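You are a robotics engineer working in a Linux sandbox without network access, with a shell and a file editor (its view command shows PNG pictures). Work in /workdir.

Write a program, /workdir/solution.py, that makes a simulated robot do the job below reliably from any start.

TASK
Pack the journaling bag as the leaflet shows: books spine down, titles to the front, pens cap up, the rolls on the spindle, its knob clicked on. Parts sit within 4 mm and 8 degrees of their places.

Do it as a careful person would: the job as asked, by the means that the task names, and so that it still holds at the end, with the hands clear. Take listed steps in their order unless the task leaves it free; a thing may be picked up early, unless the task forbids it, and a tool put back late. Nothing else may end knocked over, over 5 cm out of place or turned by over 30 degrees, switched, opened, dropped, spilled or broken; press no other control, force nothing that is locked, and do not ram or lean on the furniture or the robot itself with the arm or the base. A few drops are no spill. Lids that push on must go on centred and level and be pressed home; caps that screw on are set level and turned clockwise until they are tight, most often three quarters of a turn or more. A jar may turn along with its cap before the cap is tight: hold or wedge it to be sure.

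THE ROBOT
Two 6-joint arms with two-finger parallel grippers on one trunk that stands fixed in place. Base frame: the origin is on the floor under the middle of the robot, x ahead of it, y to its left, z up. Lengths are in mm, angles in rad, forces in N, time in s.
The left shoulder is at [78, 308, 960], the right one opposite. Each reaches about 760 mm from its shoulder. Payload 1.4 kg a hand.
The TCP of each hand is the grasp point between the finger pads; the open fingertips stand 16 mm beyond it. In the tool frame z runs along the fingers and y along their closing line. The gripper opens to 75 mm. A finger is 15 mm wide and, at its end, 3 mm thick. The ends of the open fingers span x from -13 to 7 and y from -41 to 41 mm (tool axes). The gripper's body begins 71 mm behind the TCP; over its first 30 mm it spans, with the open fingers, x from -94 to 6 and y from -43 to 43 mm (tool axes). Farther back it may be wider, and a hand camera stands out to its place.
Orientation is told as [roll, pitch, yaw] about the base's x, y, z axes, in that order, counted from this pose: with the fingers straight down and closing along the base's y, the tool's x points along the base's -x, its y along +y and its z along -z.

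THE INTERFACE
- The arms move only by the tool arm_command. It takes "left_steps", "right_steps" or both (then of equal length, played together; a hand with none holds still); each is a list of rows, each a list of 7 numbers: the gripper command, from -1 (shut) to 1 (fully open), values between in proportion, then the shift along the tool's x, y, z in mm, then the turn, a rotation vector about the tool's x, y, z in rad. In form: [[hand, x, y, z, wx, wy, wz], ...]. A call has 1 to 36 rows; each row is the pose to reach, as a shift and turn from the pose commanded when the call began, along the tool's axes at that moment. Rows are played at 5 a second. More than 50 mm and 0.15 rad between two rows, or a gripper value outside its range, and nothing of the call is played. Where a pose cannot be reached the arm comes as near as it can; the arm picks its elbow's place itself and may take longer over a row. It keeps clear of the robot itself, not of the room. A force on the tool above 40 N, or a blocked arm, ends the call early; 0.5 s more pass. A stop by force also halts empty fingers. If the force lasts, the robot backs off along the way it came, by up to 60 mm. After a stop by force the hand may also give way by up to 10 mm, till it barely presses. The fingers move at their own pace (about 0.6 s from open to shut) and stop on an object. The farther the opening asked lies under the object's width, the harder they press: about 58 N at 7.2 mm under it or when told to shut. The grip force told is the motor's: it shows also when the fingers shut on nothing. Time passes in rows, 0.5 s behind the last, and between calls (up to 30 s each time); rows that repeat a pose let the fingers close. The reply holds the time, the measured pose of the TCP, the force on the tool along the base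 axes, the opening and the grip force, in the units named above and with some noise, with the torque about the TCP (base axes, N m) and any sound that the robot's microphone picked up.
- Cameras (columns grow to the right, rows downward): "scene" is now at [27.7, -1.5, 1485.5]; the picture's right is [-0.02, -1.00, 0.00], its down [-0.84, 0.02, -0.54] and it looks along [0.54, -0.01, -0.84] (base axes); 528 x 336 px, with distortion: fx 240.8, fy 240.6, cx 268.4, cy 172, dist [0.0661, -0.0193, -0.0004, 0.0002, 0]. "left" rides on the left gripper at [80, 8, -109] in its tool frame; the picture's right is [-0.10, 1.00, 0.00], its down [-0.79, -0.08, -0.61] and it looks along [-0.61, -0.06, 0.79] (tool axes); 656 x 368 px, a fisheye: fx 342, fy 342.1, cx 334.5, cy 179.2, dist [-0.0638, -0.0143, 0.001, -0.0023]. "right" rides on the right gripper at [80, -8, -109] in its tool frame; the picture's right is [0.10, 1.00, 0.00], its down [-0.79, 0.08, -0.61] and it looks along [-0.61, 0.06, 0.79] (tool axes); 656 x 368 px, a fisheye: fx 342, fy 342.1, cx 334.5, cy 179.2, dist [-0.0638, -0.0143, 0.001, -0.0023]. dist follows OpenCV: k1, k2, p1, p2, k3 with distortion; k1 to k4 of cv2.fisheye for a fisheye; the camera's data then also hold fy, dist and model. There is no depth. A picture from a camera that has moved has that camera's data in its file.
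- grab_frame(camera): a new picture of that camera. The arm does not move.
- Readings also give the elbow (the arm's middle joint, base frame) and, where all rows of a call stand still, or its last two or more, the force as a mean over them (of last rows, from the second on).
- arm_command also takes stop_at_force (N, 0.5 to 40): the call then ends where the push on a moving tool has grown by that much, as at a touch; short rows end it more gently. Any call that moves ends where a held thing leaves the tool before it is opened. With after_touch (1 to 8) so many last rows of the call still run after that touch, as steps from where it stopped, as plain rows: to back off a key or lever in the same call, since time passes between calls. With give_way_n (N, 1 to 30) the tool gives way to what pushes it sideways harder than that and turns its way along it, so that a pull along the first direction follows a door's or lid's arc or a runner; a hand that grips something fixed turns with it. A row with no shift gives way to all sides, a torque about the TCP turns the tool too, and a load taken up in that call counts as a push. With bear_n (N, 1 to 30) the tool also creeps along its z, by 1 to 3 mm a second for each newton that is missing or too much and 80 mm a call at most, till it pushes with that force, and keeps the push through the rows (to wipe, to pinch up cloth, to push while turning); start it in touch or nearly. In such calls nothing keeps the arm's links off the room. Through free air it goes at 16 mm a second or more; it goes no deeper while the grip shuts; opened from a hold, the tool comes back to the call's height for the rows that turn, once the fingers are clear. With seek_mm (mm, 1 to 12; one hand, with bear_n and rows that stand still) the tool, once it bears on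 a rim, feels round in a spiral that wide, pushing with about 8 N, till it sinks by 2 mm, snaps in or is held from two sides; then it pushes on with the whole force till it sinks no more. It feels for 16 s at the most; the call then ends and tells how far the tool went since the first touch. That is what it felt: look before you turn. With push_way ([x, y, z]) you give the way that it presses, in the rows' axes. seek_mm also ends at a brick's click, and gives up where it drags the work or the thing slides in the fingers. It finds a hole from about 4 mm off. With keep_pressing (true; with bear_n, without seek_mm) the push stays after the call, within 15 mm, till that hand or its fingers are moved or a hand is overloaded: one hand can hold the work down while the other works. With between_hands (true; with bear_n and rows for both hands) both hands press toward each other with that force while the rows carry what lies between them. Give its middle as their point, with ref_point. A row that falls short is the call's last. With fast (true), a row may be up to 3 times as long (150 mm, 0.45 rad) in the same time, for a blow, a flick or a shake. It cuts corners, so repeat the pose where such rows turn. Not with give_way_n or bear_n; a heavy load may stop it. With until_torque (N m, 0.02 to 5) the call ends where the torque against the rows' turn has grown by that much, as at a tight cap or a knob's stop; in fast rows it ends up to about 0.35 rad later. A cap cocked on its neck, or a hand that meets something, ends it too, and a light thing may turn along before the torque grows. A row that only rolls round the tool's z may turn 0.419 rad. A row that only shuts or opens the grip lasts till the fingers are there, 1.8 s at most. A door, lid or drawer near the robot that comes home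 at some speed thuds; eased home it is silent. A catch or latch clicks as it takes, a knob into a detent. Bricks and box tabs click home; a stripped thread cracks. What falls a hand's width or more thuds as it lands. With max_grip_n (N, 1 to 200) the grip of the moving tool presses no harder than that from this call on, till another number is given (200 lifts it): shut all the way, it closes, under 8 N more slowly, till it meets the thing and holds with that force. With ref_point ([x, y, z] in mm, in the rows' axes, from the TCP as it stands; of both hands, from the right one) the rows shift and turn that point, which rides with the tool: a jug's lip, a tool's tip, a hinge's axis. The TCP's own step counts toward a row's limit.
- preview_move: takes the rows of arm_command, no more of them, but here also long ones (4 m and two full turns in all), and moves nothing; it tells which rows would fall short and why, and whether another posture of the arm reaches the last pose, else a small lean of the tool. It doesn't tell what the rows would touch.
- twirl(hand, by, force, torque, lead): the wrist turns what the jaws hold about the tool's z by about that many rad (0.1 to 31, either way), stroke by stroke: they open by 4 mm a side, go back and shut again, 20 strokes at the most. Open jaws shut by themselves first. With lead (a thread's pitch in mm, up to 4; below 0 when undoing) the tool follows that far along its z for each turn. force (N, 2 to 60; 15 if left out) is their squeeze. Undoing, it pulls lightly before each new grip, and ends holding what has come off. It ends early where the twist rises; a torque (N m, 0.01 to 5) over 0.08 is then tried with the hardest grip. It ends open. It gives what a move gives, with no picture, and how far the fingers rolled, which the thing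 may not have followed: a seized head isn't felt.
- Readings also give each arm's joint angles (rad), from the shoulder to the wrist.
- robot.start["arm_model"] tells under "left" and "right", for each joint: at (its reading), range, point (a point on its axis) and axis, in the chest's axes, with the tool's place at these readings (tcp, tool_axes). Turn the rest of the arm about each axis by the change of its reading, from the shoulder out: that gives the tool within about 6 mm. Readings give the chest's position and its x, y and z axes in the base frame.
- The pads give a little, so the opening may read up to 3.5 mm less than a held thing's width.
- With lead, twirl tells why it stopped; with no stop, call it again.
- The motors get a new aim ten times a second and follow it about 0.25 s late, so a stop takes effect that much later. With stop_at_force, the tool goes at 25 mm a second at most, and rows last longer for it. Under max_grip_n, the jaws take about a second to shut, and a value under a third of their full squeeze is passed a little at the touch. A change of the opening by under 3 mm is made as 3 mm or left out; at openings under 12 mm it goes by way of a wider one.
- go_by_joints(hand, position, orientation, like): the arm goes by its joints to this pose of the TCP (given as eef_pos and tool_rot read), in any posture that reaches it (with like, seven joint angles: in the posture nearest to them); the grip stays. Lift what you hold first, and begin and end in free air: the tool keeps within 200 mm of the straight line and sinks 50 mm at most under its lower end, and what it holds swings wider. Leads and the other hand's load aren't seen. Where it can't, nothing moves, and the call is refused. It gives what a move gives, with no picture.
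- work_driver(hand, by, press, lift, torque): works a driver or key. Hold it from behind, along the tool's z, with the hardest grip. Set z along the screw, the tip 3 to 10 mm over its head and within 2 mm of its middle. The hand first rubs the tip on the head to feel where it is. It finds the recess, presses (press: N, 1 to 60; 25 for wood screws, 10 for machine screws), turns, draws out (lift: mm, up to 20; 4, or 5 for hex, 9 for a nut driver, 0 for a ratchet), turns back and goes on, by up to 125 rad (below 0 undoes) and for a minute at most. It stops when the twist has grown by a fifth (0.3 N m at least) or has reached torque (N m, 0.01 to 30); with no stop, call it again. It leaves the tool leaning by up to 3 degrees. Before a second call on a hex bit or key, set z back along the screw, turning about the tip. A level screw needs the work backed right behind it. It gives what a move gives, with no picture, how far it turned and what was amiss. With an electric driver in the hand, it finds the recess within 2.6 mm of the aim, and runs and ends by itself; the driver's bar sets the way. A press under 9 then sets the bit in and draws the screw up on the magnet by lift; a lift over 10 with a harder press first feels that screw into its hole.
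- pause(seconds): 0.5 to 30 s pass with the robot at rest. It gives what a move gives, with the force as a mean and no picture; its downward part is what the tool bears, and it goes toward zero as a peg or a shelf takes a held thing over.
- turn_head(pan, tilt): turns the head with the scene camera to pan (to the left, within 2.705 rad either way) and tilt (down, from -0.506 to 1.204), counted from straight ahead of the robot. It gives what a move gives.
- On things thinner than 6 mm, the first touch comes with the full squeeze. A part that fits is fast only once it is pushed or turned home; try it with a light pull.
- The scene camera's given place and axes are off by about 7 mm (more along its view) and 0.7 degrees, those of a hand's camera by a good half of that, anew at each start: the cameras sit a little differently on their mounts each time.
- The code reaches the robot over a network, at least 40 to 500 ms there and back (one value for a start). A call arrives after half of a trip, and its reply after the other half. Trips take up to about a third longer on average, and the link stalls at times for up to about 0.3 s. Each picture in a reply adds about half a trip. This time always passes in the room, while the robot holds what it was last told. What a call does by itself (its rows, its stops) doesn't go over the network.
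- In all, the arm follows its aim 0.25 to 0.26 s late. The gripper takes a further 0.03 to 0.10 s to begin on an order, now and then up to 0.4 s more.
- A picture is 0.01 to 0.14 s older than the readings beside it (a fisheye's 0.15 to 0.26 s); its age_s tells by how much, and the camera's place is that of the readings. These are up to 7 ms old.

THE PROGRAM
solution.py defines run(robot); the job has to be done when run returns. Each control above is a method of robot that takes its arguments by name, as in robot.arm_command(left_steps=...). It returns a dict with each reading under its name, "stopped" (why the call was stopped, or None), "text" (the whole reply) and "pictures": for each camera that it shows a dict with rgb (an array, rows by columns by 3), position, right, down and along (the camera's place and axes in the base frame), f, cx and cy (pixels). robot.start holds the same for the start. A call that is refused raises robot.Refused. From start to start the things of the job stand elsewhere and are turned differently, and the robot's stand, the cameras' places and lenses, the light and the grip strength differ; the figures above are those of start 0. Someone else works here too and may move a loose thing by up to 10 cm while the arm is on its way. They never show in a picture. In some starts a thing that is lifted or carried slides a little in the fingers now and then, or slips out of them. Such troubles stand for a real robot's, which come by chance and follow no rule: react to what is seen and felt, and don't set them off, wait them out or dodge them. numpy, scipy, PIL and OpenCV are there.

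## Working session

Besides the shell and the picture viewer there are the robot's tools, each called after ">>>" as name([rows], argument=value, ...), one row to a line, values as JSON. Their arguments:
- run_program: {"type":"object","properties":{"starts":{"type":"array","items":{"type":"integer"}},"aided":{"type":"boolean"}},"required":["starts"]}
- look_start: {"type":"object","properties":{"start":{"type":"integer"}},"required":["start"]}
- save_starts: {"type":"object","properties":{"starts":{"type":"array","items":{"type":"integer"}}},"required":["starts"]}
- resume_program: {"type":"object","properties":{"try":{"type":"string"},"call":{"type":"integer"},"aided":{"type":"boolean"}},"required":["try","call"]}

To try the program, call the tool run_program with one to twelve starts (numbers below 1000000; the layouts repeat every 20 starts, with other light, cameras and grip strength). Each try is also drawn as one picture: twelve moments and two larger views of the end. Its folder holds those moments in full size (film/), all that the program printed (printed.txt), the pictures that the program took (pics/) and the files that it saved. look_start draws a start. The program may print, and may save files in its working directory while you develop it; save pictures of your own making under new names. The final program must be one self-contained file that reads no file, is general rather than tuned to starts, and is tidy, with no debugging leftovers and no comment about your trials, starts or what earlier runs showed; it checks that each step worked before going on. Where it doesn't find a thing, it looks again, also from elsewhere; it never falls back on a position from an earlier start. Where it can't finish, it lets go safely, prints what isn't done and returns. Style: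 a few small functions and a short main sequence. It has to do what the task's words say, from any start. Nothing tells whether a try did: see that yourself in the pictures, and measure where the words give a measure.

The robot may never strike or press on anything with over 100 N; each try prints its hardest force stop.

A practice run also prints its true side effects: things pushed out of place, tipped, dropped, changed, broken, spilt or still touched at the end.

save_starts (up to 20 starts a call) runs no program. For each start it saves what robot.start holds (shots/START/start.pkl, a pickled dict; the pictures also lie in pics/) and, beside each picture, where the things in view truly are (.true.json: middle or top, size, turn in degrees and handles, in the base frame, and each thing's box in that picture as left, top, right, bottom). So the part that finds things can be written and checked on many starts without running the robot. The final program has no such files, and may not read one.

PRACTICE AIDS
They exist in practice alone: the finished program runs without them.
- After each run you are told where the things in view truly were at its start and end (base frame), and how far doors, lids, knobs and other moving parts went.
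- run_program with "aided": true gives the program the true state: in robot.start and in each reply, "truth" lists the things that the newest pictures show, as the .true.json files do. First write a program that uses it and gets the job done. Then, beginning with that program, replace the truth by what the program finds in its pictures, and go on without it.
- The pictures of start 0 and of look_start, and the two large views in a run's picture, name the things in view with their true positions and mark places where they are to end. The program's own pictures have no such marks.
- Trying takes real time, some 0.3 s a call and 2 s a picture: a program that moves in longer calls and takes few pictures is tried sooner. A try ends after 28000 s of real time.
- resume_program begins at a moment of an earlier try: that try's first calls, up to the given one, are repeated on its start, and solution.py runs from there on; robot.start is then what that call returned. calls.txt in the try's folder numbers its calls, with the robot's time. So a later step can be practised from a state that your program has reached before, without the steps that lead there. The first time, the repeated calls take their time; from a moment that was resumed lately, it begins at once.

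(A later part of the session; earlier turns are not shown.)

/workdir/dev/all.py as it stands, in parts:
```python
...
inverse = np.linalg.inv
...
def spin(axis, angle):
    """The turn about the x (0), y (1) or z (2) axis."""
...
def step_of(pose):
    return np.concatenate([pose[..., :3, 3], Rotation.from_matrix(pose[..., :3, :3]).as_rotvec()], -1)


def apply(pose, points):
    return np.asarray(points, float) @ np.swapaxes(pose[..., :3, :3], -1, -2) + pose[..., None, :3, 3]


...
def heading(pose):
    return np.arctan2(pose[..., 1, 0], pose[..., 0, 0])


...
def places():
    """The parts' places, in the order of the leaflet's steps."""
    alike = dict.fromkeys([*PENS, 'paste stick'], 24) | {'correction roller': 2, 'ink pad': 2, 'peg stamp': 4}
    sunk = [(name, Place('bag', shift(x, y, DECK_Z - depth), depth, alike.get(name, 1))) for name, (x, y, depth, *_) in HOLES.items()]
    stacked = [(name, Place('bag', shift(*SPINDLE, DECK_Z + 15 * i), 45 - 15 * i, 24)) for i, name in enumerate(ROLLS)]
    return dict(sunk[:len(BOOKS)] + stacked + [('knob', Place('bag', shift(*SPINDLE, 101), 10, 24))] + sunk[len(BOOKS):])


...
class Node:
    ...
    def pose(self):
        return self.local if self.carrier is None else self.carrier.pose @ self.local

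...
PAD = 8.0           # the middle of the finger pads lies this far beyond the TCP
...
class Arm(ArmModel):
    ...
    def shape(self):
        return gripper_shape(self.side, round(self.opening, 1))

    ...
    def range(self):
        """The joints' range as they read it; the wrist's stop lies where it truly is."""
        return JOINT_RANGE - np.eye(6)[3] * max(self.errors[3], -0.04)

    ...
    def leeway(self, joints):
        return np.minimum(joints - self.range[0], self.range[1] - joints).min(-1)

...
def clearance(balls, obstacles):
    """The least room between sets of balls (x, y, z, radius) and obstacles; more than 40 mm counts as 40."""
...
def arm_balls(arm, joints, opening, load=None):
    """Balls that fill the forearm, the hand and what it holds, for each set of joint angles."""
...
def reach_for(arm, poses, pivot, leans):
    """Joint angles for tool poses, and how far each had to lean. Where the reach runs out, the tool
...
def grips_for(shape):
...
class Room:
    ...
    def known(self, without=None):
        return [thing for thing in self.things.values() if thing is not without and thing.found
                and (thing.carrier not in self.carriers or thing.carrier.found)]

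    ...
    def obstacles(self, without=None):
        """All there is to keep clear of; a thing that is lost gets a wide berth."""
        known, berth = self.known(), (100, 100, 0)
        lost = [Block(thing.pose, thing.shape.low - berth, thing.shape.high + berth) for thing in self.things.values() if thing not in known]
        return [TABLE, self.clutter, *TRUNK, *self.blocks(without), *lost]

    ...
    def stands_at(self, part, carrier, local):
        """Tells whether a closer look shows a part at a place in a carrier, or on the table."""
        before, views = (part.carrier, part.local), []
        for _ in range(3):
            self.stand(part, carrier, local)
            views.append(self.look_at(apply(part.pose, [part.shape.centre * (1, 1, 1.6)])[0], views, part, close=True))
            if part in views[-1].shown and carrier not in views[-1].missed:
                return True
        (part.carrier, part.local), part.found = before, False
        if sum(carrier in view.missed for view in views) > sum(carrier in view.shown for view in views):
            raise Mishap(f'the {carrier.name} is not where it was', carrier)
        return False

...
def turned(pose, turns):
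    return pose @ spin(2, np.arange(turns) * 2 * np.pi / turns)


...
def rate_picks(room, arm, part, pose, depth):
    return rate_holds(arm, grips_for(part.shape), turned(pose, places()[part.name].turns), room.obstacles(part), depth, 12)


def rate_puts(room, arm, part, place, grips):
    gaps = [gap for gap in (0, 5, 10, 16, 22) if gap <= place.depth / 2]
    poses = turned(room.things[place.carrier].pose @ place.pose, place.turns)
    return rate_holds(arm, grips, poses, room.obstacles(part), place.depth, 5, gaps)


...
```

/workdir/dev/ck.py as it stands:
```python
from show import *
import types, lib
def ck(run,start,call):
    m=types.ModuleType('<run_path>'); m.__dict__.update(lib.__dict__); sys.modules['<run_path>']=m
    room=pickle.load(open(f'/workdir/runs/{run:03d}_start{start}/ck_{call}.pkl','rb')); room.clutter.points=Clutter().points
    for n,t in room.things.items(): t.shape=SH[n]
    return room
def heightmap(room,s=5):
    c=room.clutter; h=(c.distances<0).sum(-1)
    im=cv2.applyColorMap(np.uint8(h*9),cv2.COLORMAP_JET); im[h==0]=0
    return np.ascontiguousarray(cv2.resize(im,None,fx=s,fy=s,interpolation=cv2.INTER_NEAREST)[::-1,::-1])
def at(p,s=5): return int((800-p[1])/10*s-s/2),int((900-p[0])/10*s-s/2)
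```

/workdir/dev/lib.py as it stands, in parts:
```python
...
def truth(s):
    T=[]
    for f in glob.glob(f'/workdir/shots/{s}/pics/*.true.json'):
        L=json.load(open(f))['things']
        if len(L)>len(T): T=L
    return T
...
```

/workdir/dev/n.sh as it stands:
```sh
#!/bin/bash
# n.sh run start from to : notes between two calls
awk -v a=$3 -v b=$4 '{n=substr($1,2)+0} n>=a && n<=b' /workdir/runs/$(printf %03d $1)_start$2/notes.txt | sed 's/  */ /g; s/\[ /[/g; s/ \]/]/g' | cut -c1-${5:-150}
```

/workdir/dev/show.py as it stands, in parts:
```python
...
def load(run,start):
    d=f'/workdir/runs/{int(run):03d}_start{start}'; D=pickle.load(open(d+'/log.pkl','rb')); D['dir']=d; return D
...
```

View /workdir/v/a.png

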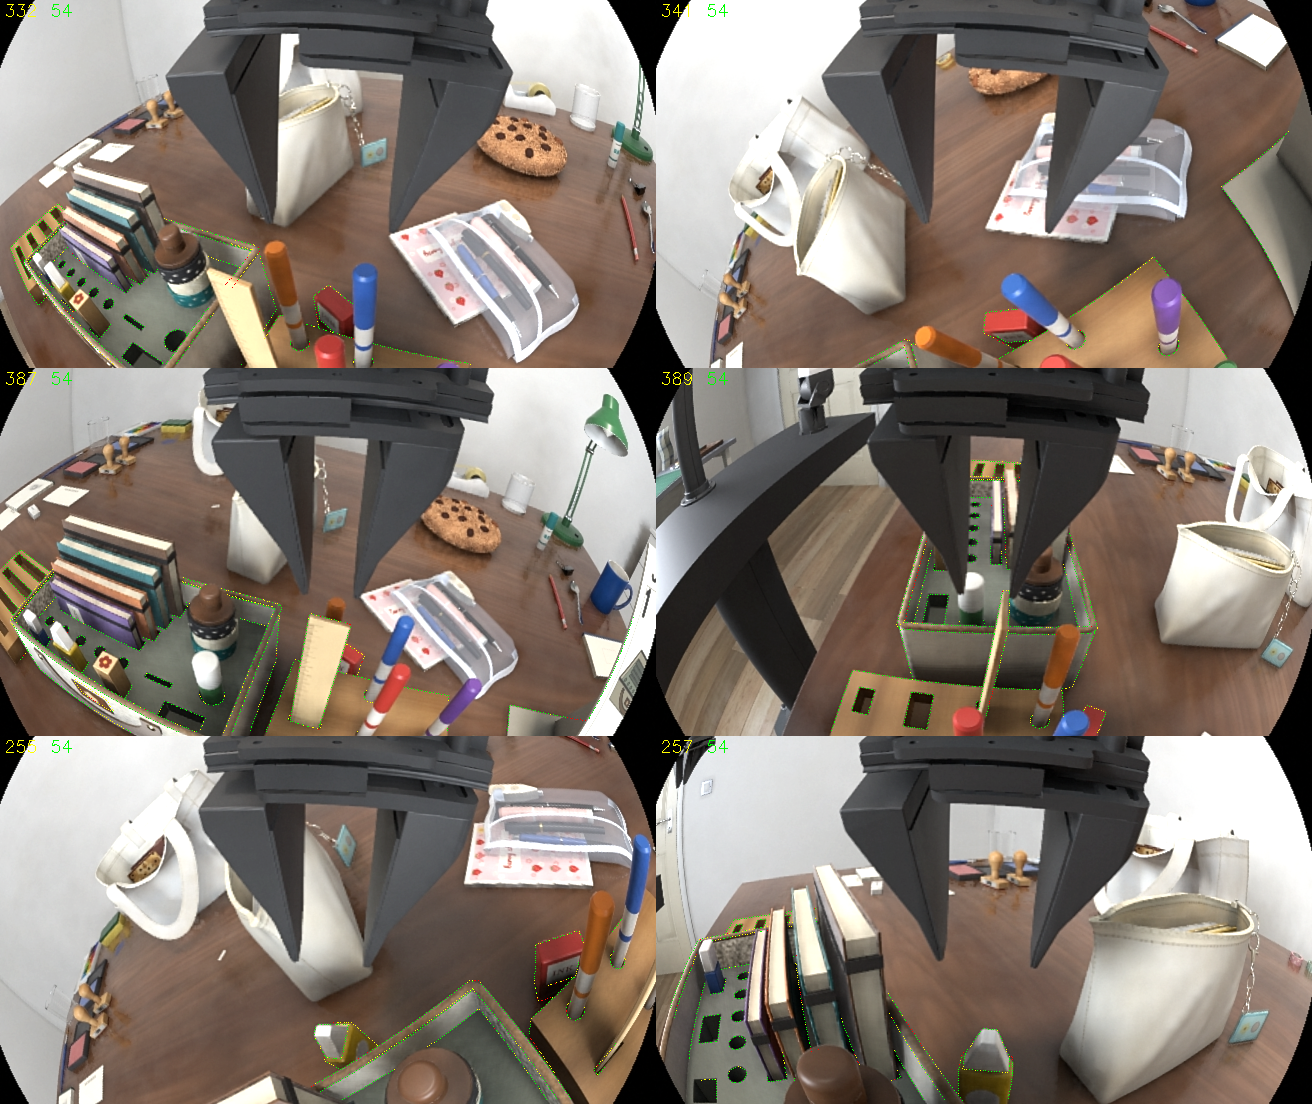

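```bash
cd /workdir/dev; export OMP_NUM_THREADS=1 OPENBLAS_NUM_THREADS=1; cat t.py; python - <<'E'
from show import *
D=load(19,54)
for c in (381,390,394):
    n,kw,r=D['log'][c-1]; print(r['text'][:1500]); print(len(kw['right_steps']),np.array(kw['right_steps'][-1]))
E
```

```text
# t.py run start from to : commanded against read joints
from lib import *
D=pickle.load(open(f'/workdir/runs/{int(sys.argv[1]):03d}_start{sys.argv[2]}/log.pkl','rb'))
def rd(r,a):
    p=shift(*r[a+'_eef_pos']); p[:3,:3]=Rotation.from_euler('xyz',r[a+'_tool_rot']).as_matrix(); return p@DOWN
cmd={a:rd(D['start'],a) for a in ('left','right')}
for i,e in enumerate(D['log'],1):
    if e is None or e[0]!='arm_command': continue
    w,k,r=e; a='left' if 'left_steps' in k else 'right'; s=1 if a=='right' else -1
    rows=cmd[a]@pose_of(np.array(k[a+'_steps'])[:,1:]); cmd[a]=rows[-1]; q=backward(s,rows); got=backward(s,rd(r,a))
    lag=(q[-1]-got)*1e3
    if int(sys.argv[3])<=i<=int(sys.argv[4]): print(i,a[0],len(rows),'cmd',q[-1],'lag',lag.round().astype(int),'pos',np.round(r[a+'_eef_pos']).astype(int),'d',(cmd[a]-rd(r,a))[:3,3].round().astype(int),'F',np.round(r[a+'_force']).astype(int))
    if r['stopped']: cmd[a]=rd(r,a)
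time_s: 859.7
left_eef_pos: [188.7, 509.0, 1050.5]
left_tool_rot: [0.031, -0.185, 1.01]
left_force: [0.1, 0.0, -0.1]
left_wrist_torque: [0.01, 0.02, 0.01]
left_gripper_width: 36.2
left_finger_force: 0.1
left_joint angles: [-0.998, -0.066, 0.0, 1.59, 1.433, 1.604, 0.012]
left_elbow: [61.2, 302.1, 1223.2]
right_eef_pos: [468.9, -247.9, 868.8]
right_tool_rot: [0.145, -0.22, 1.506]
right_force: [-3.6, -0.6, 7.5]
right_wrist_torque: [0.05, -0.37, 0.03]
right_gripper_width: 18.9
right_finger_force: 0.1
right_joint angles: [0.133, 0.731, 0.0, 1.255, 1.258, 1.328, -1.403]
right_elbow: [254.9, -274.1, 1157.0]
right joints allow a turn about the tool's z of: [3.665, -0.524]
chest position: [-0.1, 0.2, 959.9]
chest axes: [[1.0, 0.0, 0.0002], [0.0, 1.0, 0.0], [-0.0002, 0.0, 1.0]]
head pan, tilt: [-0.002, 1.0]
stops so far: 4, the hardest at 47 N
10 [-0.48 19.24 -3.31 84.92 -0.08 -0.05 -0.  ]
time_s: 880.4
left_eef_pos: [188.7, 509.0, 1050.5]
left_tool_rot: [0.031, -0.185, 1.01]
left_force: [0.1, -1.4, -0.6]
left_wrist_torque: [-0.01, -0.03, 0.0]
left_gripper_width: 36.2
left_finger_force: 0.1
left_joint angles: [-0.998, -0.066, 0.0, 1.59, 1.433, 1.604, 0.012]
left_elbow: [61.2, 302.1, 1223.2]
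right_eef_pos: [493.5, -238.8, 918.9]
right_tool_rot: [0.035, -0.295, 1.539]
right_force: [-2.1, -1.7, 23.1]
right_wrist_torque: [-0.09, -0.13, -0.03]
right_gripper_width: 19.2
right_finger_force: 0.0
right_joint angles: [0.124, 0.698, 0.0, 1.105, 1.328, 1.274, -1.417]
right_elbow: [248.2, -275.9, 1162.0]
right joints allow a turn about the tool's z of: [3.665, -0.524]
chest position: [-0.3, 0.3, 959.9]
chest axes: [[1.0, 0.0, 0.0004], [0.0, 1.0, -0.0001], [-0.0004, 0.0001, 1.0]]
head pan, tilt: [-0.002, 1.0]
stops so far: 4, the hardest at 47 N
8 [-0.48 18.4   4.08 73.11 -0.11  0.01  0.03]
time_s: 888.6
left_eef_pos: [188.7, 509.0, 1050.5]
left_tool_rot: [0.031, -0.185, 1.01]
left_force: [0.2, 0.0, 1.0]
left_wrist_torque: [-0.01, 0.01, 0.03]
left_gripper_width: 36.2
left_finger_force: 0.1
left_joint angles: [-0.998, -0.066, 0.0, 1.59, 1.433, 1.604, 0.012]
left_elbow: [61.2, 302.1, 1223.2]
right_eef_pos: [491.7, -241.3, 919.1]
right_tool_rot: [0.038, -0.293, 1.524]
right_force: [-1.6, -1.1, 21.6]
right_wrist_torque: [-0.07, -0.13, 0.01]
right_gripper_width: 19.2
right_finger_force: 0.2
right_joint angles: [0.119, 0.689, 0.0, 1.115, 1.325, 1.276, -1.408]
right_elbow: [247.0, -278.1, 1164.1]
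right joints allow a turn about the tool's z of: [3.491, -0.524]
chest position: [-0.3, 0.3, 959.9]
chest axes: [[1.0, 0.0, 0.0004], [0.0, 1.0, -0.0001], [-0.0004, 0.0001, 1.0]]
head pan, tilt: [-0.002, 1.0]
stops so far: 4, the hardest at 47 N
8 [-0.48 16.35  3.11 72.24 -0.1   0.02  0.04]
```

```bash
cd /workdir/dev; export OMP_NUM_THREADS=1 OPENBLAS_NUM_THREADS=1; cat > s40.py <<'E'
from ck import *
room=ck(19,54,327); part=room.things['ink pad']; g=grips_for(part.shape)
print('in block frame',step_of(inverse(room.things['block'].pose)@part.pose)*(1,1,1,57,57,57), part.pose[:3,3], np.degrees(heading(part.pose)))
print('in bag frame',step_of(inverse(room.things['bag'].pose)@part.pose)*(1,1,1,57,57,57))
for arm in room.arms:
    pk=rate_picks(room,arm,part,part.pose,0); pu=rate_puts(room,arm,part,places()['ink pad'],g)
    print(arm.name)
    for i in np.argsort(pk[0])[:14]:
        G=inverse(part.pose)@pk[1][i]@g.poses[i]
        print(f'pick {pk[0][i]:.1f} put {pu[0][i]:.1f} own {g.costs[i]:.1f} w{g.widths[i]:.0f}',G[:3,3].round(),(part.pose@G)[:3,2], (part.pose@G)[:3,0])
im=heightmap(room,5)
for t in room.known():
    c=apply(t.pose,[(x,y,0) for x,y in ((t.shape.low[0],t.shape.low[1]),(t.shape.high[0],t.shape.low[1]),(t.shape.high[0],t.shape.high[1]),(t.shape.low[0],t.shape.high[1]))])
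    cv2.polylines(im,[np.array([at(p) for p in c])],True,(255,255,255),1)
cv2.imwrite('../v/a.png',cv2.resize(im,None,fx=1.6,fy=1.6))
E
rm -f ../v/a.png; python s40.py
```

```text
in block frame [-36.95 103.99   0.01  -0.13   0.05 152.19] [ 565.79 -254.99  749.63] 64.92343673306758
in bag frame [199.96  63.36  -0.37  -0.14   0.18 150.57]
left
pick 36.3 put 35.3 own 5.1 w35 [ 0.  8. 45.] [ 0.91 -0.42 -0.  ] [-0. -0. -1.]
pick 36.3 put 35.3 own 5.1 w35 [ 0.  8. 45.] [ 0.91 -0.42 -0.  ] [-0. -0. -1.]
pick 36.7 put 35.3 own 4.5 w35 [ 0.  8. 46.] [ 0.9  -0.42 -0.13] [-0.12  0.06 -0.99]
pick 36.7 put 35.3 own 4.5 w35 [ 0.  8. 46.] [ 0.9  -0.42 -0.13] [-0.12  0.06 -0.99]
pick 36.9 put 35.3 own 4.0 w35 [ 0.  8. 41.] [ 0.9  -0.42 -0.13] [-0.12  0.06 -0.99]
pick 36.9 put 35.3 own 4.0 w35 [ 0.  8. 41.] [ 0.9  -0.42 -0.13] [-0.12  0.06 -0.99]
pick 37.4 put 34.8 own 3.9 w35 [ 0.  8. 47.] [ 0.87 -0.41 -0.26] [-0.23  0.11 -0.97]
pick 37.4 put 34.8 own 3.9 w35 [ 0.  8. 47.] [ 0.87 -0.41 -0.26] [-0.23  0.11 -0.97]
pick 37.6 put 47.1 own 3.5 w35 [ 0.  8. 42.] [ 0.87 -0.41 -0.26] [-0.23  0.11 -0.97]
pick 37.6 put 47.1 own 3.5 w35 [ 0.  8. 42.] [ 0.87 -0.41 -0.26] [-0.23  0.11 -0.97]
pick 38.4 put 2.5 own 3.4 w35 [ 0.  7. 48.] [ 0.84 -0.39 -0.38] [-0.35  0.16 -0.92]
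pick 38.4 put 2.5 own 3.4 w35 [ 0.  7. 48.] [ 0.84 -0.39 -0.38] [-0.35  0.16 -0.92]
pick 38.6 put 41.5 own 3.0 w35 [ 0.  7. 43.] [ 0.84 -0.39 -0.38] [-0.35  0.16 -0.92]
pick 38.6 put 41.5 own 3.0 w35 [ 0.  7. 43.] [ 0.84 -0.39 -0.38] [-0.35  0.16 -0.92]
right
pick 35.3 put 44.4 own 2.5 w35 [ 0.  7. 36.] [ 0.78 -0.37 -0.5 ] [-0.45  0.21 -0.87]
pick 35.3 put 44.4 own 2.5 w35 [ 0.  7. 36.] [ 0.78 -0.37 -0.5 ] [-0.45  0.21 -0.87]
pick 35.3 put 2.6 own 3.4 w35 [ 0.  7. 48.] [ 0.84 -0.39 -0.38] [-0.35  0.16 -0.92]
pick 35.3 put 2.6 own 3.4 w35 [ 0.  7. 48.] [ 0.84 -0.39 -0.38] [-0.35  0.16 -0.92]
pick 35.3 put 41.6 own 3.0 w35 [ 0.  7. 43.] [ 0.84 -0.39 -0.38] [-0.35  0.16 -0.92]
pick 35.3 put 41.6 own 3.0 w35 [ 0.  7. 43.] [ 0.84 -0.39 -0.38] [-0.35  0.16 -0.92]
pick 35.3 put 45.3 own 2.9 w35 [ 0.  7. 35.] [ 0.84 -0.39 -0.38] [-0.35  0.16 -0.92]
pick 35.3 put 45.3 own 2.9 w35 [ 0.  7. 35.] [ 0.84 -0.39 -0.38] [-0.35  0.16 -0.92]
pick 35.3 put 35.0 own 3.9 w35 [ 0.  8. 47.] [ 0.87 -0.41 -0.26] [-0.23  0.11 -0.97]
pick 35.3 put 35.0 own 3.9 w35 [ 0.  8. 47.] [ 0.87 -0.41 -0.26] [-0.23  0.11 -0.97]
pick 35.3 put 47.6 own 3.5 w35 [ 0.  8. 42.] [ 0.87 -0.41 -0.26] [-0.23  0.11 -0.97]
pick 35.3 put 47.6 own 3.5 w35 [ 0.  8. 42.] [ 0.87 -0.41 -0.26] [-0.23  0.11 -0.97]
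pick 35.3 put 36.1 own 3.4 w35 [ 0.  8. 34.] [ 0.87 -0.41 -0.26] [-0.23  0.11 -0.97]
pick 35.3 put 36.1 own 3.4 w35 [ 0.  8. 34.] [ 0.87 -0.41 -0.26] [-0.23  0.11 -0.97]
```

View /workdir/v/a.png

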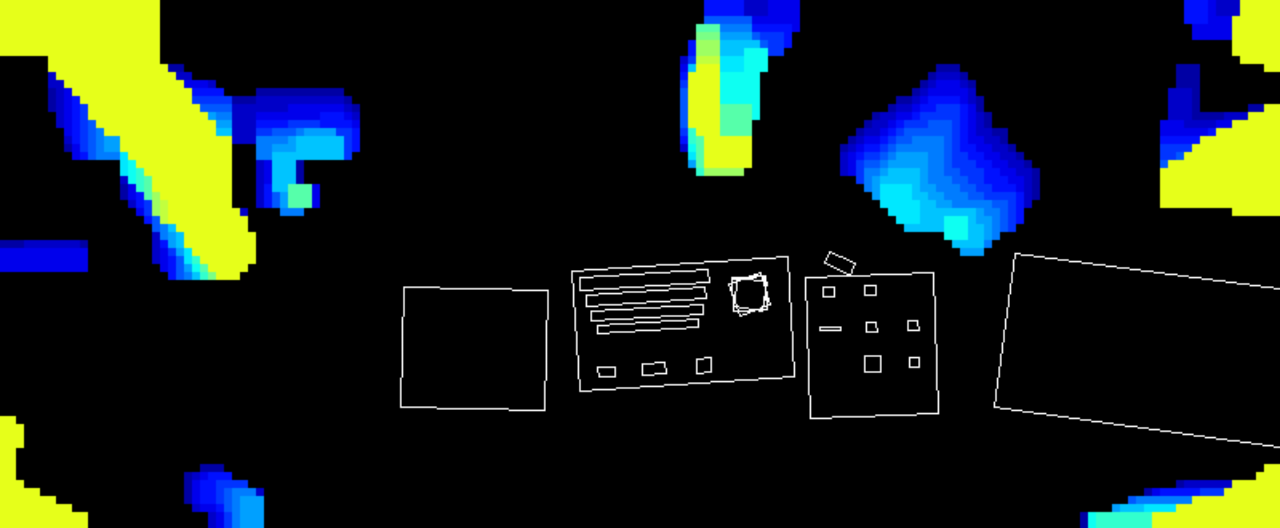

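```bash
cd /workdir/dev; export OMP_NUM_THREADS=1; python - <<'E'
from lib import *
for n in range(20):
    T={t['name']:t for t in truth(n)}
    if n==0: print(list(T))
    out=[]
    for k in ('journaling bag','book rack','pen block','correction roller','peg stamp','small ink pad'):
        t=T.get(k); out.append(f"{k.split()[-1][:5]} {t['centre'][0]:.0f},{t['centre'][1]:.0f},{t['yaw']:.0f}" if t else k[:5]+' -')
    print(n,' | '.join(out))
E
```

```text
['journaling bag', 'ticket album', 'pocket diary', 'sketchbook', 'travel journal', 'felt pen', 'short ruler', 'paste stick', 'sleeved eraser', 'correction roller', 'peg stamp', 'small ink pad']
0 bag 530,-145,-90 | book  - | pen b - | rolle 397,-137,100 | stamp 615,-437,148 | pad 502,-504,123
1 bag 524,-32,-91 | book  - | pen b - | rolle 517,-381,46 | stamp 379,-130,-25 | pad 459,-404,174
2 bag 396,-40,-95 | book  - | pen b - | rolle 342,-409,4 | stamp 529,-19,14 | pad 282,-366,61
3 bag 380,5,-90 | book  - | pen b - | rolle 231,-92,128 | stamp 486,-40,25 | pad 400,-360,-98
4 bag 504,-7,-76 | book  - | pen b - | rolle 340,-195,-56 | stamp 334,-112,51 | pad 325,-250,80
5 bag 384,-46,-90 | book  - | pen b - | rolle 279,-183,-117 | stamp 256,-391,-157 | pad 505,-248,136
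6 bag 434,-43,-89 | book  - | pen b - | rolle 310,-157,5 | stamp 529,-209,113 | pad 351,-407,168
7 bag 476,-162,-90 | book  - | pen b - | rolle 664,-257,177 | stamp 610,-344,-19 | pad 384,-489,-132
8 bag 473,-152,-85 | book  - | pen b - | rolle 518,-350,40 | stamp 274,-250,133 | pad 284,-514,160
9 bag 406,57,-92 | book  - | pen b - | rolle 552,51,146 | stamp 529,-111,-10 | pad 557,-68,84
10 bag 480,-145,-90 | book  - | pen b - | rolle 590,-212,-180 | stamp 344,-322,114 | pad 382,-512,-172
11 bag 425,-35,-86 | book  - | pen b - | rolle 287,-340,-20 | stamp 302,-418,165 | pad 296,-183,89
12 bag 359,15,-92 | book  - | pen b - | rolle 246,-234,-71 | stamp 226,-122,-67 | pad 466,-194,-169
13 bag 465,-49,-97 | book  - | pen b - | rolle 291,-153,-30 | stamp 295,-6,-155 | pad 293,-314,65
14 bag 488,-46,-85 | book  - | pen b - | rolle 607,-88,-34 | stamp 436,-397,52 | pad 567,-249,65
15 bag 490,37,-167 | book  - | pen b - | rolle 411,-310,179 | stamp 524,-95,-63 | pad 354,-226,160
16 bag 356,-4,-90 | book  - | pen b - | rolle 515,3,12 | stamp 457,-178,-176 | pad 248,-359,35
17 bag 397,5,-98 | book  - | pen b - | rolle 401,-337,-59 | stamp 464,-244,99 | pad 369,-351,87
18 bag 488,-56,-90 | book  - | pen b - | rolle 375,-41,66 | stamp 389,-413,-150 | pad 332,-276,-72
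19 bag 431,-7,-102 | book  - | pen b - | rolle 239,13,52 | stamp 459,-309,-178 | pad 468,-196,34
```

```bash
cd /workdir/dev; export OMP_NUM_THREADS=1 OPENBLAS_NUM_THREADS=1; cat > s41.py <<'E'
from ck import *
room=ck(19,54,327); part=room.things['ink pad']; g=grips_for(part.shape); arm=room.arms[1]
for ruler in (1,0):
  room.things['ruler'].found=bool(ruler)
  table,clutter,*others=room.obstacles(part); res=[]
  for yaw in np.arange(-.5,.51,.125):
   for lean in (0,.075,.15,.225,.3):
    tools=(turned(part.pose@spin(2,yaw),2)[None]@g.poses[:,None]).reshape(-1,4,4); W=np.repeat(g.widths.round(),2)
    j,_=reach_for(arm,tools,np.array([0,0,PAD]),[lean])
    for w in np.unique(W):
        ok=np.flatnonzero((arm.leeway(j)>=0)&(W==w))
        if len(ok):
            b=arm_balls(arm,j[ok],w+10); r=np.minimum(clearance(b,others),clearance(b,[table])+4); i=r.argmax()
            res.append((r[i],yaw,lean,w,clearance(b,[clutter])[i],arm.leeway(j[ok[i]]),*tools[ok[i]][:3,2],*tools[ok[i]][:3,0],tools[ok[i]][2,3]))
  for w in (16,35): print(ruler); print(np.array(sorted([r for r in res if abs(r[3]-w)<2],reverse=True)[:8]))
E
python s41.py
```

```text
1
[[  2.41  -0.38   0.3   17.    40.     0.2   -0.19  -0.18  -0.97  -0.7   -0.66   0.26 802.35]
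 [  1.32  -0.38   0.15  17.    40.     0.01  -0.1   -0.09  -0.99  -0.72  -0.68   0.13 797.56]
 [  1.27  -0.5    0.3   17.    40.     0.07  -0.21  -0.15  -0.97  -0.78  -0.57   0.26 802.35]
 [  0.38  -0.25   0.15  17.    40.     0.14  -0.08  -0.1   -0.99  -0.63  -0.77   0.13 802.56]
 [ -0.74  -0.38   0.23  17.    40.     0.3   -0.1   -0.09  -0.99  -0.72  -0.68   0.13 802.56]
 [ -0.95  -0.5    0.07  17.    40.     0.13  -0.    -0.    -1.    -0.81  -0.59   0.   802.63]
 [ -2.95  -0.12   0.15  17.    40.     0.21  -0.07  -0.11  -0.99  -0.53  -0.84   0.13 802.56]
 [ -3.    -0.25   0.23  17.    40.     0.35  -0.08  -0.1   -0.99  -0.63  -0.77   0.13 802.56]]
1
[[ -1.8    0.5    0.23  35.    25.34   0.51  -0.    -0.    -1.    -1.    -0.06   0.   802.63]
 [ -1.84   0.5    0.07  35.    24.54   0.46   0.13   0.01  -0.99  -0.99  -0.06  -0.13 802.56]
 [ -2.01  -0.38   0.    35.    40.     0.44   0.18  -0.19  -0.97  -0.66   0.7   -0.26 802.36]
 [ -2.86   0.38   0.23  35.    23.28   0.51  -0.    -0.    -1.    -1.     0.06   0.   802.63]
 [ -2.99  -0.25   0.    35.    40.     0.48   0.2   -0.16  -0.97  -0.75   0.61  -0.26 802.36]
 [ -3.68  -0.5    0.    35.    26.52   0.24   0.08  -0.11  -0.99  -0.59   0.8   -0.13 802.56]
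 [ -4.61   0.5    0.3   35.    20.46   0.42  -0.13  -0.01  -0.99  -0.99  -0.06   0.13 789.56]
 [ -5.12   0.38   0.07  35.    22.27   0.48   0.13  -0.01  -0.99  -0.99   0.06  -0.13 797.56]]
0
[[-42.34   0.25   0.15  17.    -9.09   0.09   0.18   0.95  -0.26   0.05   0.25   0.97 783.7 ]
 [-42.42   0.25   0.3   17.    -5.26   0.04   0.18   0.95  -0.26   0.05   0.25   0.97 791.7 ]
 [-43.38   0.38   0.3   17.   -22.78   0.18   0.06   0.92  -0.38   0.02   0.38   0.92 784.69]
 [-43.69   0.12   0.07  17.    15.74   0.11   0.3    0.92  -0.26   0.08   0.25   0.97 783.7 ]
 [-44.04   0.12   0.15  17.    14.8    0.08   0.3    0.92  -0.26   0.08   0.25   0.97 783.7 ]
 [-44.11   0.25   0.07  17.    -9.82   0.12   0.18   0.95  -0.26   0.05   0.25   0.97 783.7 ]
 [-44.41   0.12   0.23  17.    17.23   0.19   0.28   0.88  -0.38   0.12   0.36   0.92 784.69]
 [-44.56   0.12   0.3   17.    12.14   0.03   0.3    0.92  -0.26   0.08   0.25   0.97 791.7 ]]
0
[[-36.39   0.5    0.07  35.    16.01   0.02  -0.    -0.    -1.    -1.    -0.06   0.   789.63]
 [-38.13   0.5    0.23  35.    18.21   0.09  -0.13  -0.01  -0.99  -0.99  -0.06   0.13 802.56]
 [-38.47   0.38   0.07  35.    10.11   0.03  -0.    -0.    -1.    -1.     0.06   0.   789.63]
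 [-39.2    0.38   0.    35.    19.56   0.27   0.13  -0.01  -0.99  -0.99   0.06  -0.13 802.56]
 [-39.24   0.5    0.    35.    20.37   0.27   0.13   0.01  -0.99  -0.99  -0.06  -0.13 802.56]
 [-39.29   0.5    0.15  35.    21.14   0.32  -0.    -0.    -1.    -1.    -0.06   0.   802.63]
 [-39.46   0.5    0.3   35.    22.06   0.38  -0.13  -0.01  -0.99  -0.99  -0.06   0.13 802.56]
 [-39.86   0.38   0.15  35.    19.38   0.33  -0.    -0.    -1.    -1.     0.06   0.   802.63]]
```

```bash
cd /workdir/runs; for s in 50 51 52 53 54 55 56 57 58 59; do echo "== $s"; grep -E "MISHAP|FAILED|GIVEN|MISSING|PLAN.* rack " 019_start$s/notes.txt | sed 's/  */ /g; s/MISHAP //; s/the //g; s/ is not where it was/ ?/' | cut -c1-44 | tr '\n' ';' | cut -c1-1500; echo; done
```

```text
== 50
[123] PLAN teal roll left 8.4 w41 [ 0. 0. 18;[140] teal roll ?;[151] MISSING teal roll [376.5 38.8] -30.0;[187] MISSING teal roll [375.8 37.4] -30.0;[194] GIVEN UP teal roll;[194] PLAN cream roll left 9.0 w41 [ 0. -0. ;[301] FAILED cream roll [ 0.9 -1. -14.1] [-0;

== 51
[351] bag ?;[360] bag ?;[390] bag ?;[399] bag ?;[417] FAILED orange pen [27.8 96.2 -4. ] [ 0;[444] bag ?;

== 52
[218] bag ?;[228] bag is not to be seen;[236] bag is not to be seen;[244] bag is not to be seen;[252] bag is not to be seen;[252] FAILED knob [-81.4 -32.6 -78.2] [-171.;

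== 53
[266] eraser does not go in;[394] ruler ?;[460] red pen does not go in;[579] green pen does not go in;

== 54
[121] left arm was stopped;[197] bag ?;[252] correction roller ?;[266] grip on correction roller has failed;[278] grip on correction roller has failed;[329] ink pad ?;[335] right arm was stopped;[338] ink pad ?;[344] right arm was stopped;[347] ink pad ?;[353] right arm was stopped;[354] FAILED ink pad [ 479.7 -203. 712.6] [-;[381] right arm is held up;[384] ruler ?;[390] right arm is held up;[394] right arm is held up;[398] right arm is held up;[402] right arm is held up;[403] FAILED ruler [-103.9 49.4 -4. ] [-5. -;

== 55
[58] bag ?;[205] knob ?;[250] correction roller ?;[394] red pen does not go in;[439] red pen does not go in;[502] red pen does not go in;[549] red pen does not go in;[567] FAILED red pen [109.3 51.1 -4. ] [-0.9;[612] orange pen does not go in;[657] orange pen does not go in;[720] orange pen does not go in;[765] orange pen does not go in;[783] FAILED orange pen [28.4 96.8 -4. ] [-0;

== 56
[195] knob has slipped out;[251] grip on correction roller has failed;

== 57
[215] bag ?;[225] bag is not to be seen;[233] bag is not to be seen;[241] bag is not to be seen;[249] bag is not to be seen;[249] FAILED knob [-82.8 -32.2 -75.9] [-109.;

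== 58
[39] MISSING knob [0. 0.] 0.0;[143] travel journal does not go in;[216] MISSING knob [0. 0.] 0.0;[252] MISSING knob [0. 0.] 0.0;[252] GIVEN UP knob;[417] bag ?;[462] orange pen does not go in;[509] bag ?;[518] bag ?;[548] bag ?;[557] bag ?;[575] FAILED green pen [102.1 3.9 -4. ] [0.3;

== 59
[90] sketchbook ?;[122] bag ?;[228] bag ?;[238] bag is not to be seen;[246] bag is not to be seen;[254] bag is not to be seen;[262] bag is not to be seen;[262] FAILED knob [-82.7 -32. -77.7] [ -44.7;
```

```bash
cd /workdir/dev; ./n.sh 19 50 120 150 170; ./n.sh 19 50 194 302 170 | grep -v "look\|appraise" | head -70
```

```text
[120] slide -24 [-0.1 -1.3 -27.3] [3.6 2.1 -1.1]
[120] SINK travel journal True xyz [2.4 -0.3 -27.3] deg [-0.1 -0.6 -0.] F [3.6 2.1 -1.1]
[123] look r bag:0.50/729/0.7 rack:0.55/483/0.9 travel:0.44/721/1.2 leafle:0.34/617/0.8 teal r:0.33/160/0.9 cream :0.29>0.31/148/4.2 black :0.36/141/2.1
[123] PACKED travel journal [-0.1 0.2 -0.1] [0.3 -0.]
[123] ===== teal roll
[123] PLAN teal roll left 8.4 w41 [0. 0. 18.7] [0. -0. -1.] rack [60. -38.5]
[126] look l rack:0.44/761/2.9 teal r:0.70/693/1.1 cream :0.54/327/1.9 knob:0.33>0.45/150/1.9
[128] look l rack:0.42/788/0.8 teal r:0.64/727/0.4 cream :0.53/345/0.8 knob:0.44/155/0.8
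[131] look l rack:0.42/816/1.0 teal r:0.59/724/2.9 cream :0.52/366/1.1 black :0.49/112/0.7 knob:0.43/160/0.2
[131] taken 40.5 [-0.3 0. 1.6 -0. -0.2 -0.2]
[131] insertion cost 2.8 gap 0
[133] look l bag:0.49/1170/1.3 rack:0.43>0.47/1605/2.0 teal r:0.67/730/1.4 leafle:0.76/545/0.9 knob:0.40/119/1.9
[134] slide -5 [-0.2 -0.7 -0.9] [1.3 1.2 4.8]
[134] SINK teal roll True xyz [0.3 -0.7 -0.9] deg [0.1 -0.3 -0.2] F [1.3 1.2 4.8]
[137] look l bag:0.51/1215/2.1 rack:0.42>0.48/1725/2.2 teal r:0.69/677/1.4 leafle:0.75/536/0.8 knob:0.37/113/0.3
[137] PLAN teal roll right 3.2 w41 [-0.5 -0.9 18.6] [0.1 0.1 -1.] bag [85. 32.]
[140] look r bag:0.49/1186/1.5 rack:0.42>0.45/1782/1.9 teal r:0.07>0.08/557/7.9 leafle:0.54/275/0.4 cream :0.44>0.49/61/0.7 black :0.43/77/0.5 knob:0.35>0.40/107/1.6
[140] MISHAP the teal roll is not where it was
[141] slide 80 [-1.4 0.3 81.7] [2.2 1.9 0.]
[143] look r bag:0.51/1360/0.7 rack:0.47/1489/1.2 teal r:0.10>0.11/455/2.5 leafle:0.48/317/0.1 cream :0.38/207/1.8 black :0.44/174/1.0 knob:0.44/97/0.6
[145] look r bag:0.44/1177/1.8 rack:0.47>0.50/1569/2.5 block:0.44/194/1.8 teal r:0.08/557/1.1 leafle:0.11>0.39/265/4.4 cream :0.26>0.35/131/1.7 peg st:0.42/119/8.4 ink pa
[147] look r bag:0.40/116/1.0 rack:0.53/1297/1.4 teal r:0.08>0.09/539/6.8 leafle:0.49/793/1.6 cream :0.44/233/1.2 black :0.35>0.40/178/2.0 knob:0.46/98/0.7
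[149] look r bag:0.46/669/1.2 rack:0.48/1082/0.7 leafle:0.36>0.42/409/3.9 cream :0.36/112/1.1 black :0.41/98/2.0
[194] GIVEN UP teal roll
[194] ===== cream roll
[194] PLAN cream roll left 9.0 w41 [0. -0. 18.7] [-0. 0. -1.] rack [-60. 37.5]
[202] taken 40.8 [1.3 0.1 2.2 -0. 0.3 0.1]
[202] insertion cost 3.3 gap 0
[205] slide -5 [0.2 -0.3 0.] [1.1 0.3 4.9]
[205] SINK cream roll True xyz [-0.3 -0.2 0.] deg [0.2 -0. -0.1] F [1.1 0.3 4.9]
[208] PLAN cream roll right 3.8 w41 [-4.7 1.3 17.] [0.6 -0.2 -0.8] bag [85. 32.]
[216] taken 41.1 [2.6 -0. 1.3 -0.1 -0.6 -0.1]
[216] insertion cost 0.2 gap 0
[219] move [-0. 0. 9. 1. 0.] [-1. -1.] [0. 0.] xyz [-0.3 1.1 8.8] deg [0. -0.2 0.1] F [-0.5 0. 0.]
[221] move [-0. 0. -2. 1. 5.] [-1. -1.] [0. 0.] xyz [-1.6 1.1 -5.2] deg [0.4 0.3 -0.1] F [2. 0.5 2.1]
[223] move [0. 0. -9. 0. 5.] [1.5 -0.7] [0. 0.] xyz [-1.5 0.6 -10.6] deg [0.3 0.3 -0.] F [1. -0.1 1.4]
[223] ENTER cream roll True
[224] slide -35 [-0.9 -0.5 -35.2] [-0.5 0.1 1.1]
[224] SINK cream roll True xyz [-1. 0.3 -35.2] deg [0.2 0.1 -0.2] F [-0.5 0.1 1.1]
[227] PLAN cream roll right 2.3 w41 [0.7 0.7 18.6] [-0.1 -0.1 -1.] bag [85. 32.]
[234] taken 40.8 [0.9 0. 1.3 0.1 -0.6 0.2]
[234] insertion cost 0.2 gap 0
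[237] move [-0. 0. 9. 1. 0.] [1. -1.] [0. 0.] xyz [1.6 0.1 9.9] deg [-0.1 -0.2 0.1] F [0. 0.7 0.6]
[239] move [-0. 0. -2. 1. 5.] [1. -1.] [0. 0.] xyz [-1.7 1.2 -8.2] deg [0.3 0.5 -0.2] F [-0.9 0.9 0.1]
[241] move [0. 0. -9. 0. 5.] [1. -0.7] [0. 0.] xyz [-2.4 1.1 -14.5] deg [0.3 0.7 -0.3] F [-2.4 0.4 0.3]
[241] ENTER cream roll True
[242] slide -35 [0.1 -0.3 -34.4] [0.6 -0.2 0.3]
[242] SINK cream roll True xyz [-0.2 -0.3 -34.4] deg [-0.1 0.1 -0.3] F [0.6 -0.2 0.3]
[245] PLAN cream roll right 1.9 w41 [0.7 0.7 18.6] [-0.1 -0.1 -1.] bag [85. 32.]
[252] taken 41.1 [0.8 0. -1.7 0. -0.4 0.1]
[252] insertion cost 0.2 gap 0
[255] move [-0. 0. 9. 1. 0.] [-1. -1.] [0. 0.] xyz [-0.2 0.3 10.9] deg [-0. 0.1 -0.1] F [0.8 -0.3 0.]
[257] move [-0. 0. -2. 1. 5.] [-1. -1.] [0. 0.] xyz [0.1 1.8 -9.4] deg [0.7 0. 0.2] F [-0.4 0.4 0.3]
[259] move [0. 0. -9. 0. 5.] [-0.4 -1.5] [0. 0.] xyz [0.5 1.8 -14.8] deg [0.6 -0.1 0.3] F [0.2 0. 0.4]
[259] ENTER cream roll True
[260] slide -35 [-1.1 0.6 -36.5] [0.7 -1.5 1.6]
[260] SINK cream roll True xyz [0.6 1.2 -36.5] deg [0.3 -0.1 0.3] F [0.7 -1.5 1.6]
[263] PLAN cream roll right 1.6 w41 [1. 0. 18.6] [-0.1 0. -1.] bag [85. 32.]
[270] taken 40.5 [-2. 0.2 2.9 0.1 -0.8 0.1]
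[270] insertion cost 0.2 gap 0
[273] move [-0. 0. 9. 1. 0.] [-0. -1.4] [0. 0.] xyz [0. -1.2 11.] deg [-0.5 0.1 -0.1] F [0.3 0.3 0.2]
[275] move [-0. 0. -2. 1. 5.] [-0. -1.4] [0. 0.] xyz [-0.6 -0.1 -1.6] deg [-0.1 0.1 -0.1] F [-1. 0.5 2.]
[277] move [3.5 0. -5. 0. 6.] [0.3 1.1] [0. 0.] xyz [-1.8 3.1 -10.2] deg [0.1 0.3 -0.4] F [-2.8 -0.7 0.1]
[278] move [0. 0. -9. 0. 5.] [0.3 1.1] [0. 0.] xyz [-0. 1.2 -12.7] deg [0.7 0.3 -0.1] F [-2.3 -0.5 0.7]
[278] ENTER cream roll True
[279] slide -35 [0.5 0.3 -25.9] [1.3 1.6 5.8]
[280] slide -42 [0.3 -0.6 -27.3] [3. 1. 9.9]
[280] SINK cream roll True xyz [-0.9 -0.4 -27.3] deg [-0.1 1.1 0.4] F [3. 1. 9.9]
[283] PLAN cream roll right 1.8 w41 [-2.2 2.2 18.1] [0.3 -0.3 -0.9] bag [85. 32.]
[290] taken 41.1 [0.2 -0. 0.9 -0.1 -0.1 -0.2]
[290] insertion cost 0.2 gap 0
[293] move [-0. 0. 9. 1. 0.] [1. 1.] [0. 0.] xyz [-0.9 -0.2 9.4] deg [-0.2 -0. -0.3] F [0.1 1.1 1.2]
[295] move [-0. 0. -2. 1. 5.] [1. 1.] [0. 0.] xyz [-0.6 1.5 -5.3] deg [0.6 -0. 0.] F [0.6 0.2 1.3]
[297] move [0. 0. -9. 0. 5.] [0.6 -1.4] [0. 0.] xyz [-0.8 1.1 -12.8] deg [0.9 0.1 0.] F [1.3 0.5 1.3]
[297] ENTER cream roll True
[298] slide -35 [0. -0.5 -34.9] [0.8 -0.3 0.7]
[298] SINK cream roll True xyz [-0.5 -0.1 -34.8] deg [-0. -0.1 0.2] F [0.8 -0.3 0.7]
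[301] FAILED cream roll [0.9 -1. -14.1] [-0.3 -0.3]
```

```bash
cd /workdir/dev; export OMP_NUM_THREADS=1 OPENBLAS_NUM_THREADS=1; rm -f ../v/a.png; python show.py 19 50 3 0.75 125 130 132 136 140 142 144 146 2>&1 | tail -3; grep -n "" /workdir/runs/019_start50/calls.txt | sed -n 124,142p | cut -c1-100
```

```text
    (cam,p),=D['log'][call-1][2]['pictures'].items(); p=dict(p)
    ^^^^^^^^
ValueError: not enough values to unpack (expected 1, got 0)
124:124 348.7 s arm_command
125:125 354.4 s arm_command
126:126 354.6 s grab_frame
127:127 357.1 s arm_command
128:128 357.4 s grab_frame
129:129 360.4 s arm_command
130:130 362.1 s arm_command
131:131 362.4 s grab_frame
132:132 366.3 s arm_command
133:133 366.6 s grab_frame
134:134 369.9 s arm_command
135:135 371.5 s arm_command
136:136 373.9 s arm_command
137:137 374.1 s grab_frame
138:138 380.8 s arm_command
139:139 387.1 s arm_command
140:140 387.3 s grab_frame
141:141 390.6 s arm_command
142:142 392.9 s arm_command
```

```bash
cd /workdir/dev; export OMP_NUM_THREADS=1 OPENBLAS_NUM_THREADS=1; rm -f ../v/a.png; python show.py 19 50 2 1 133 137 140 143 145 149 2>&1 | tail -3
```

```text
(no output)
```

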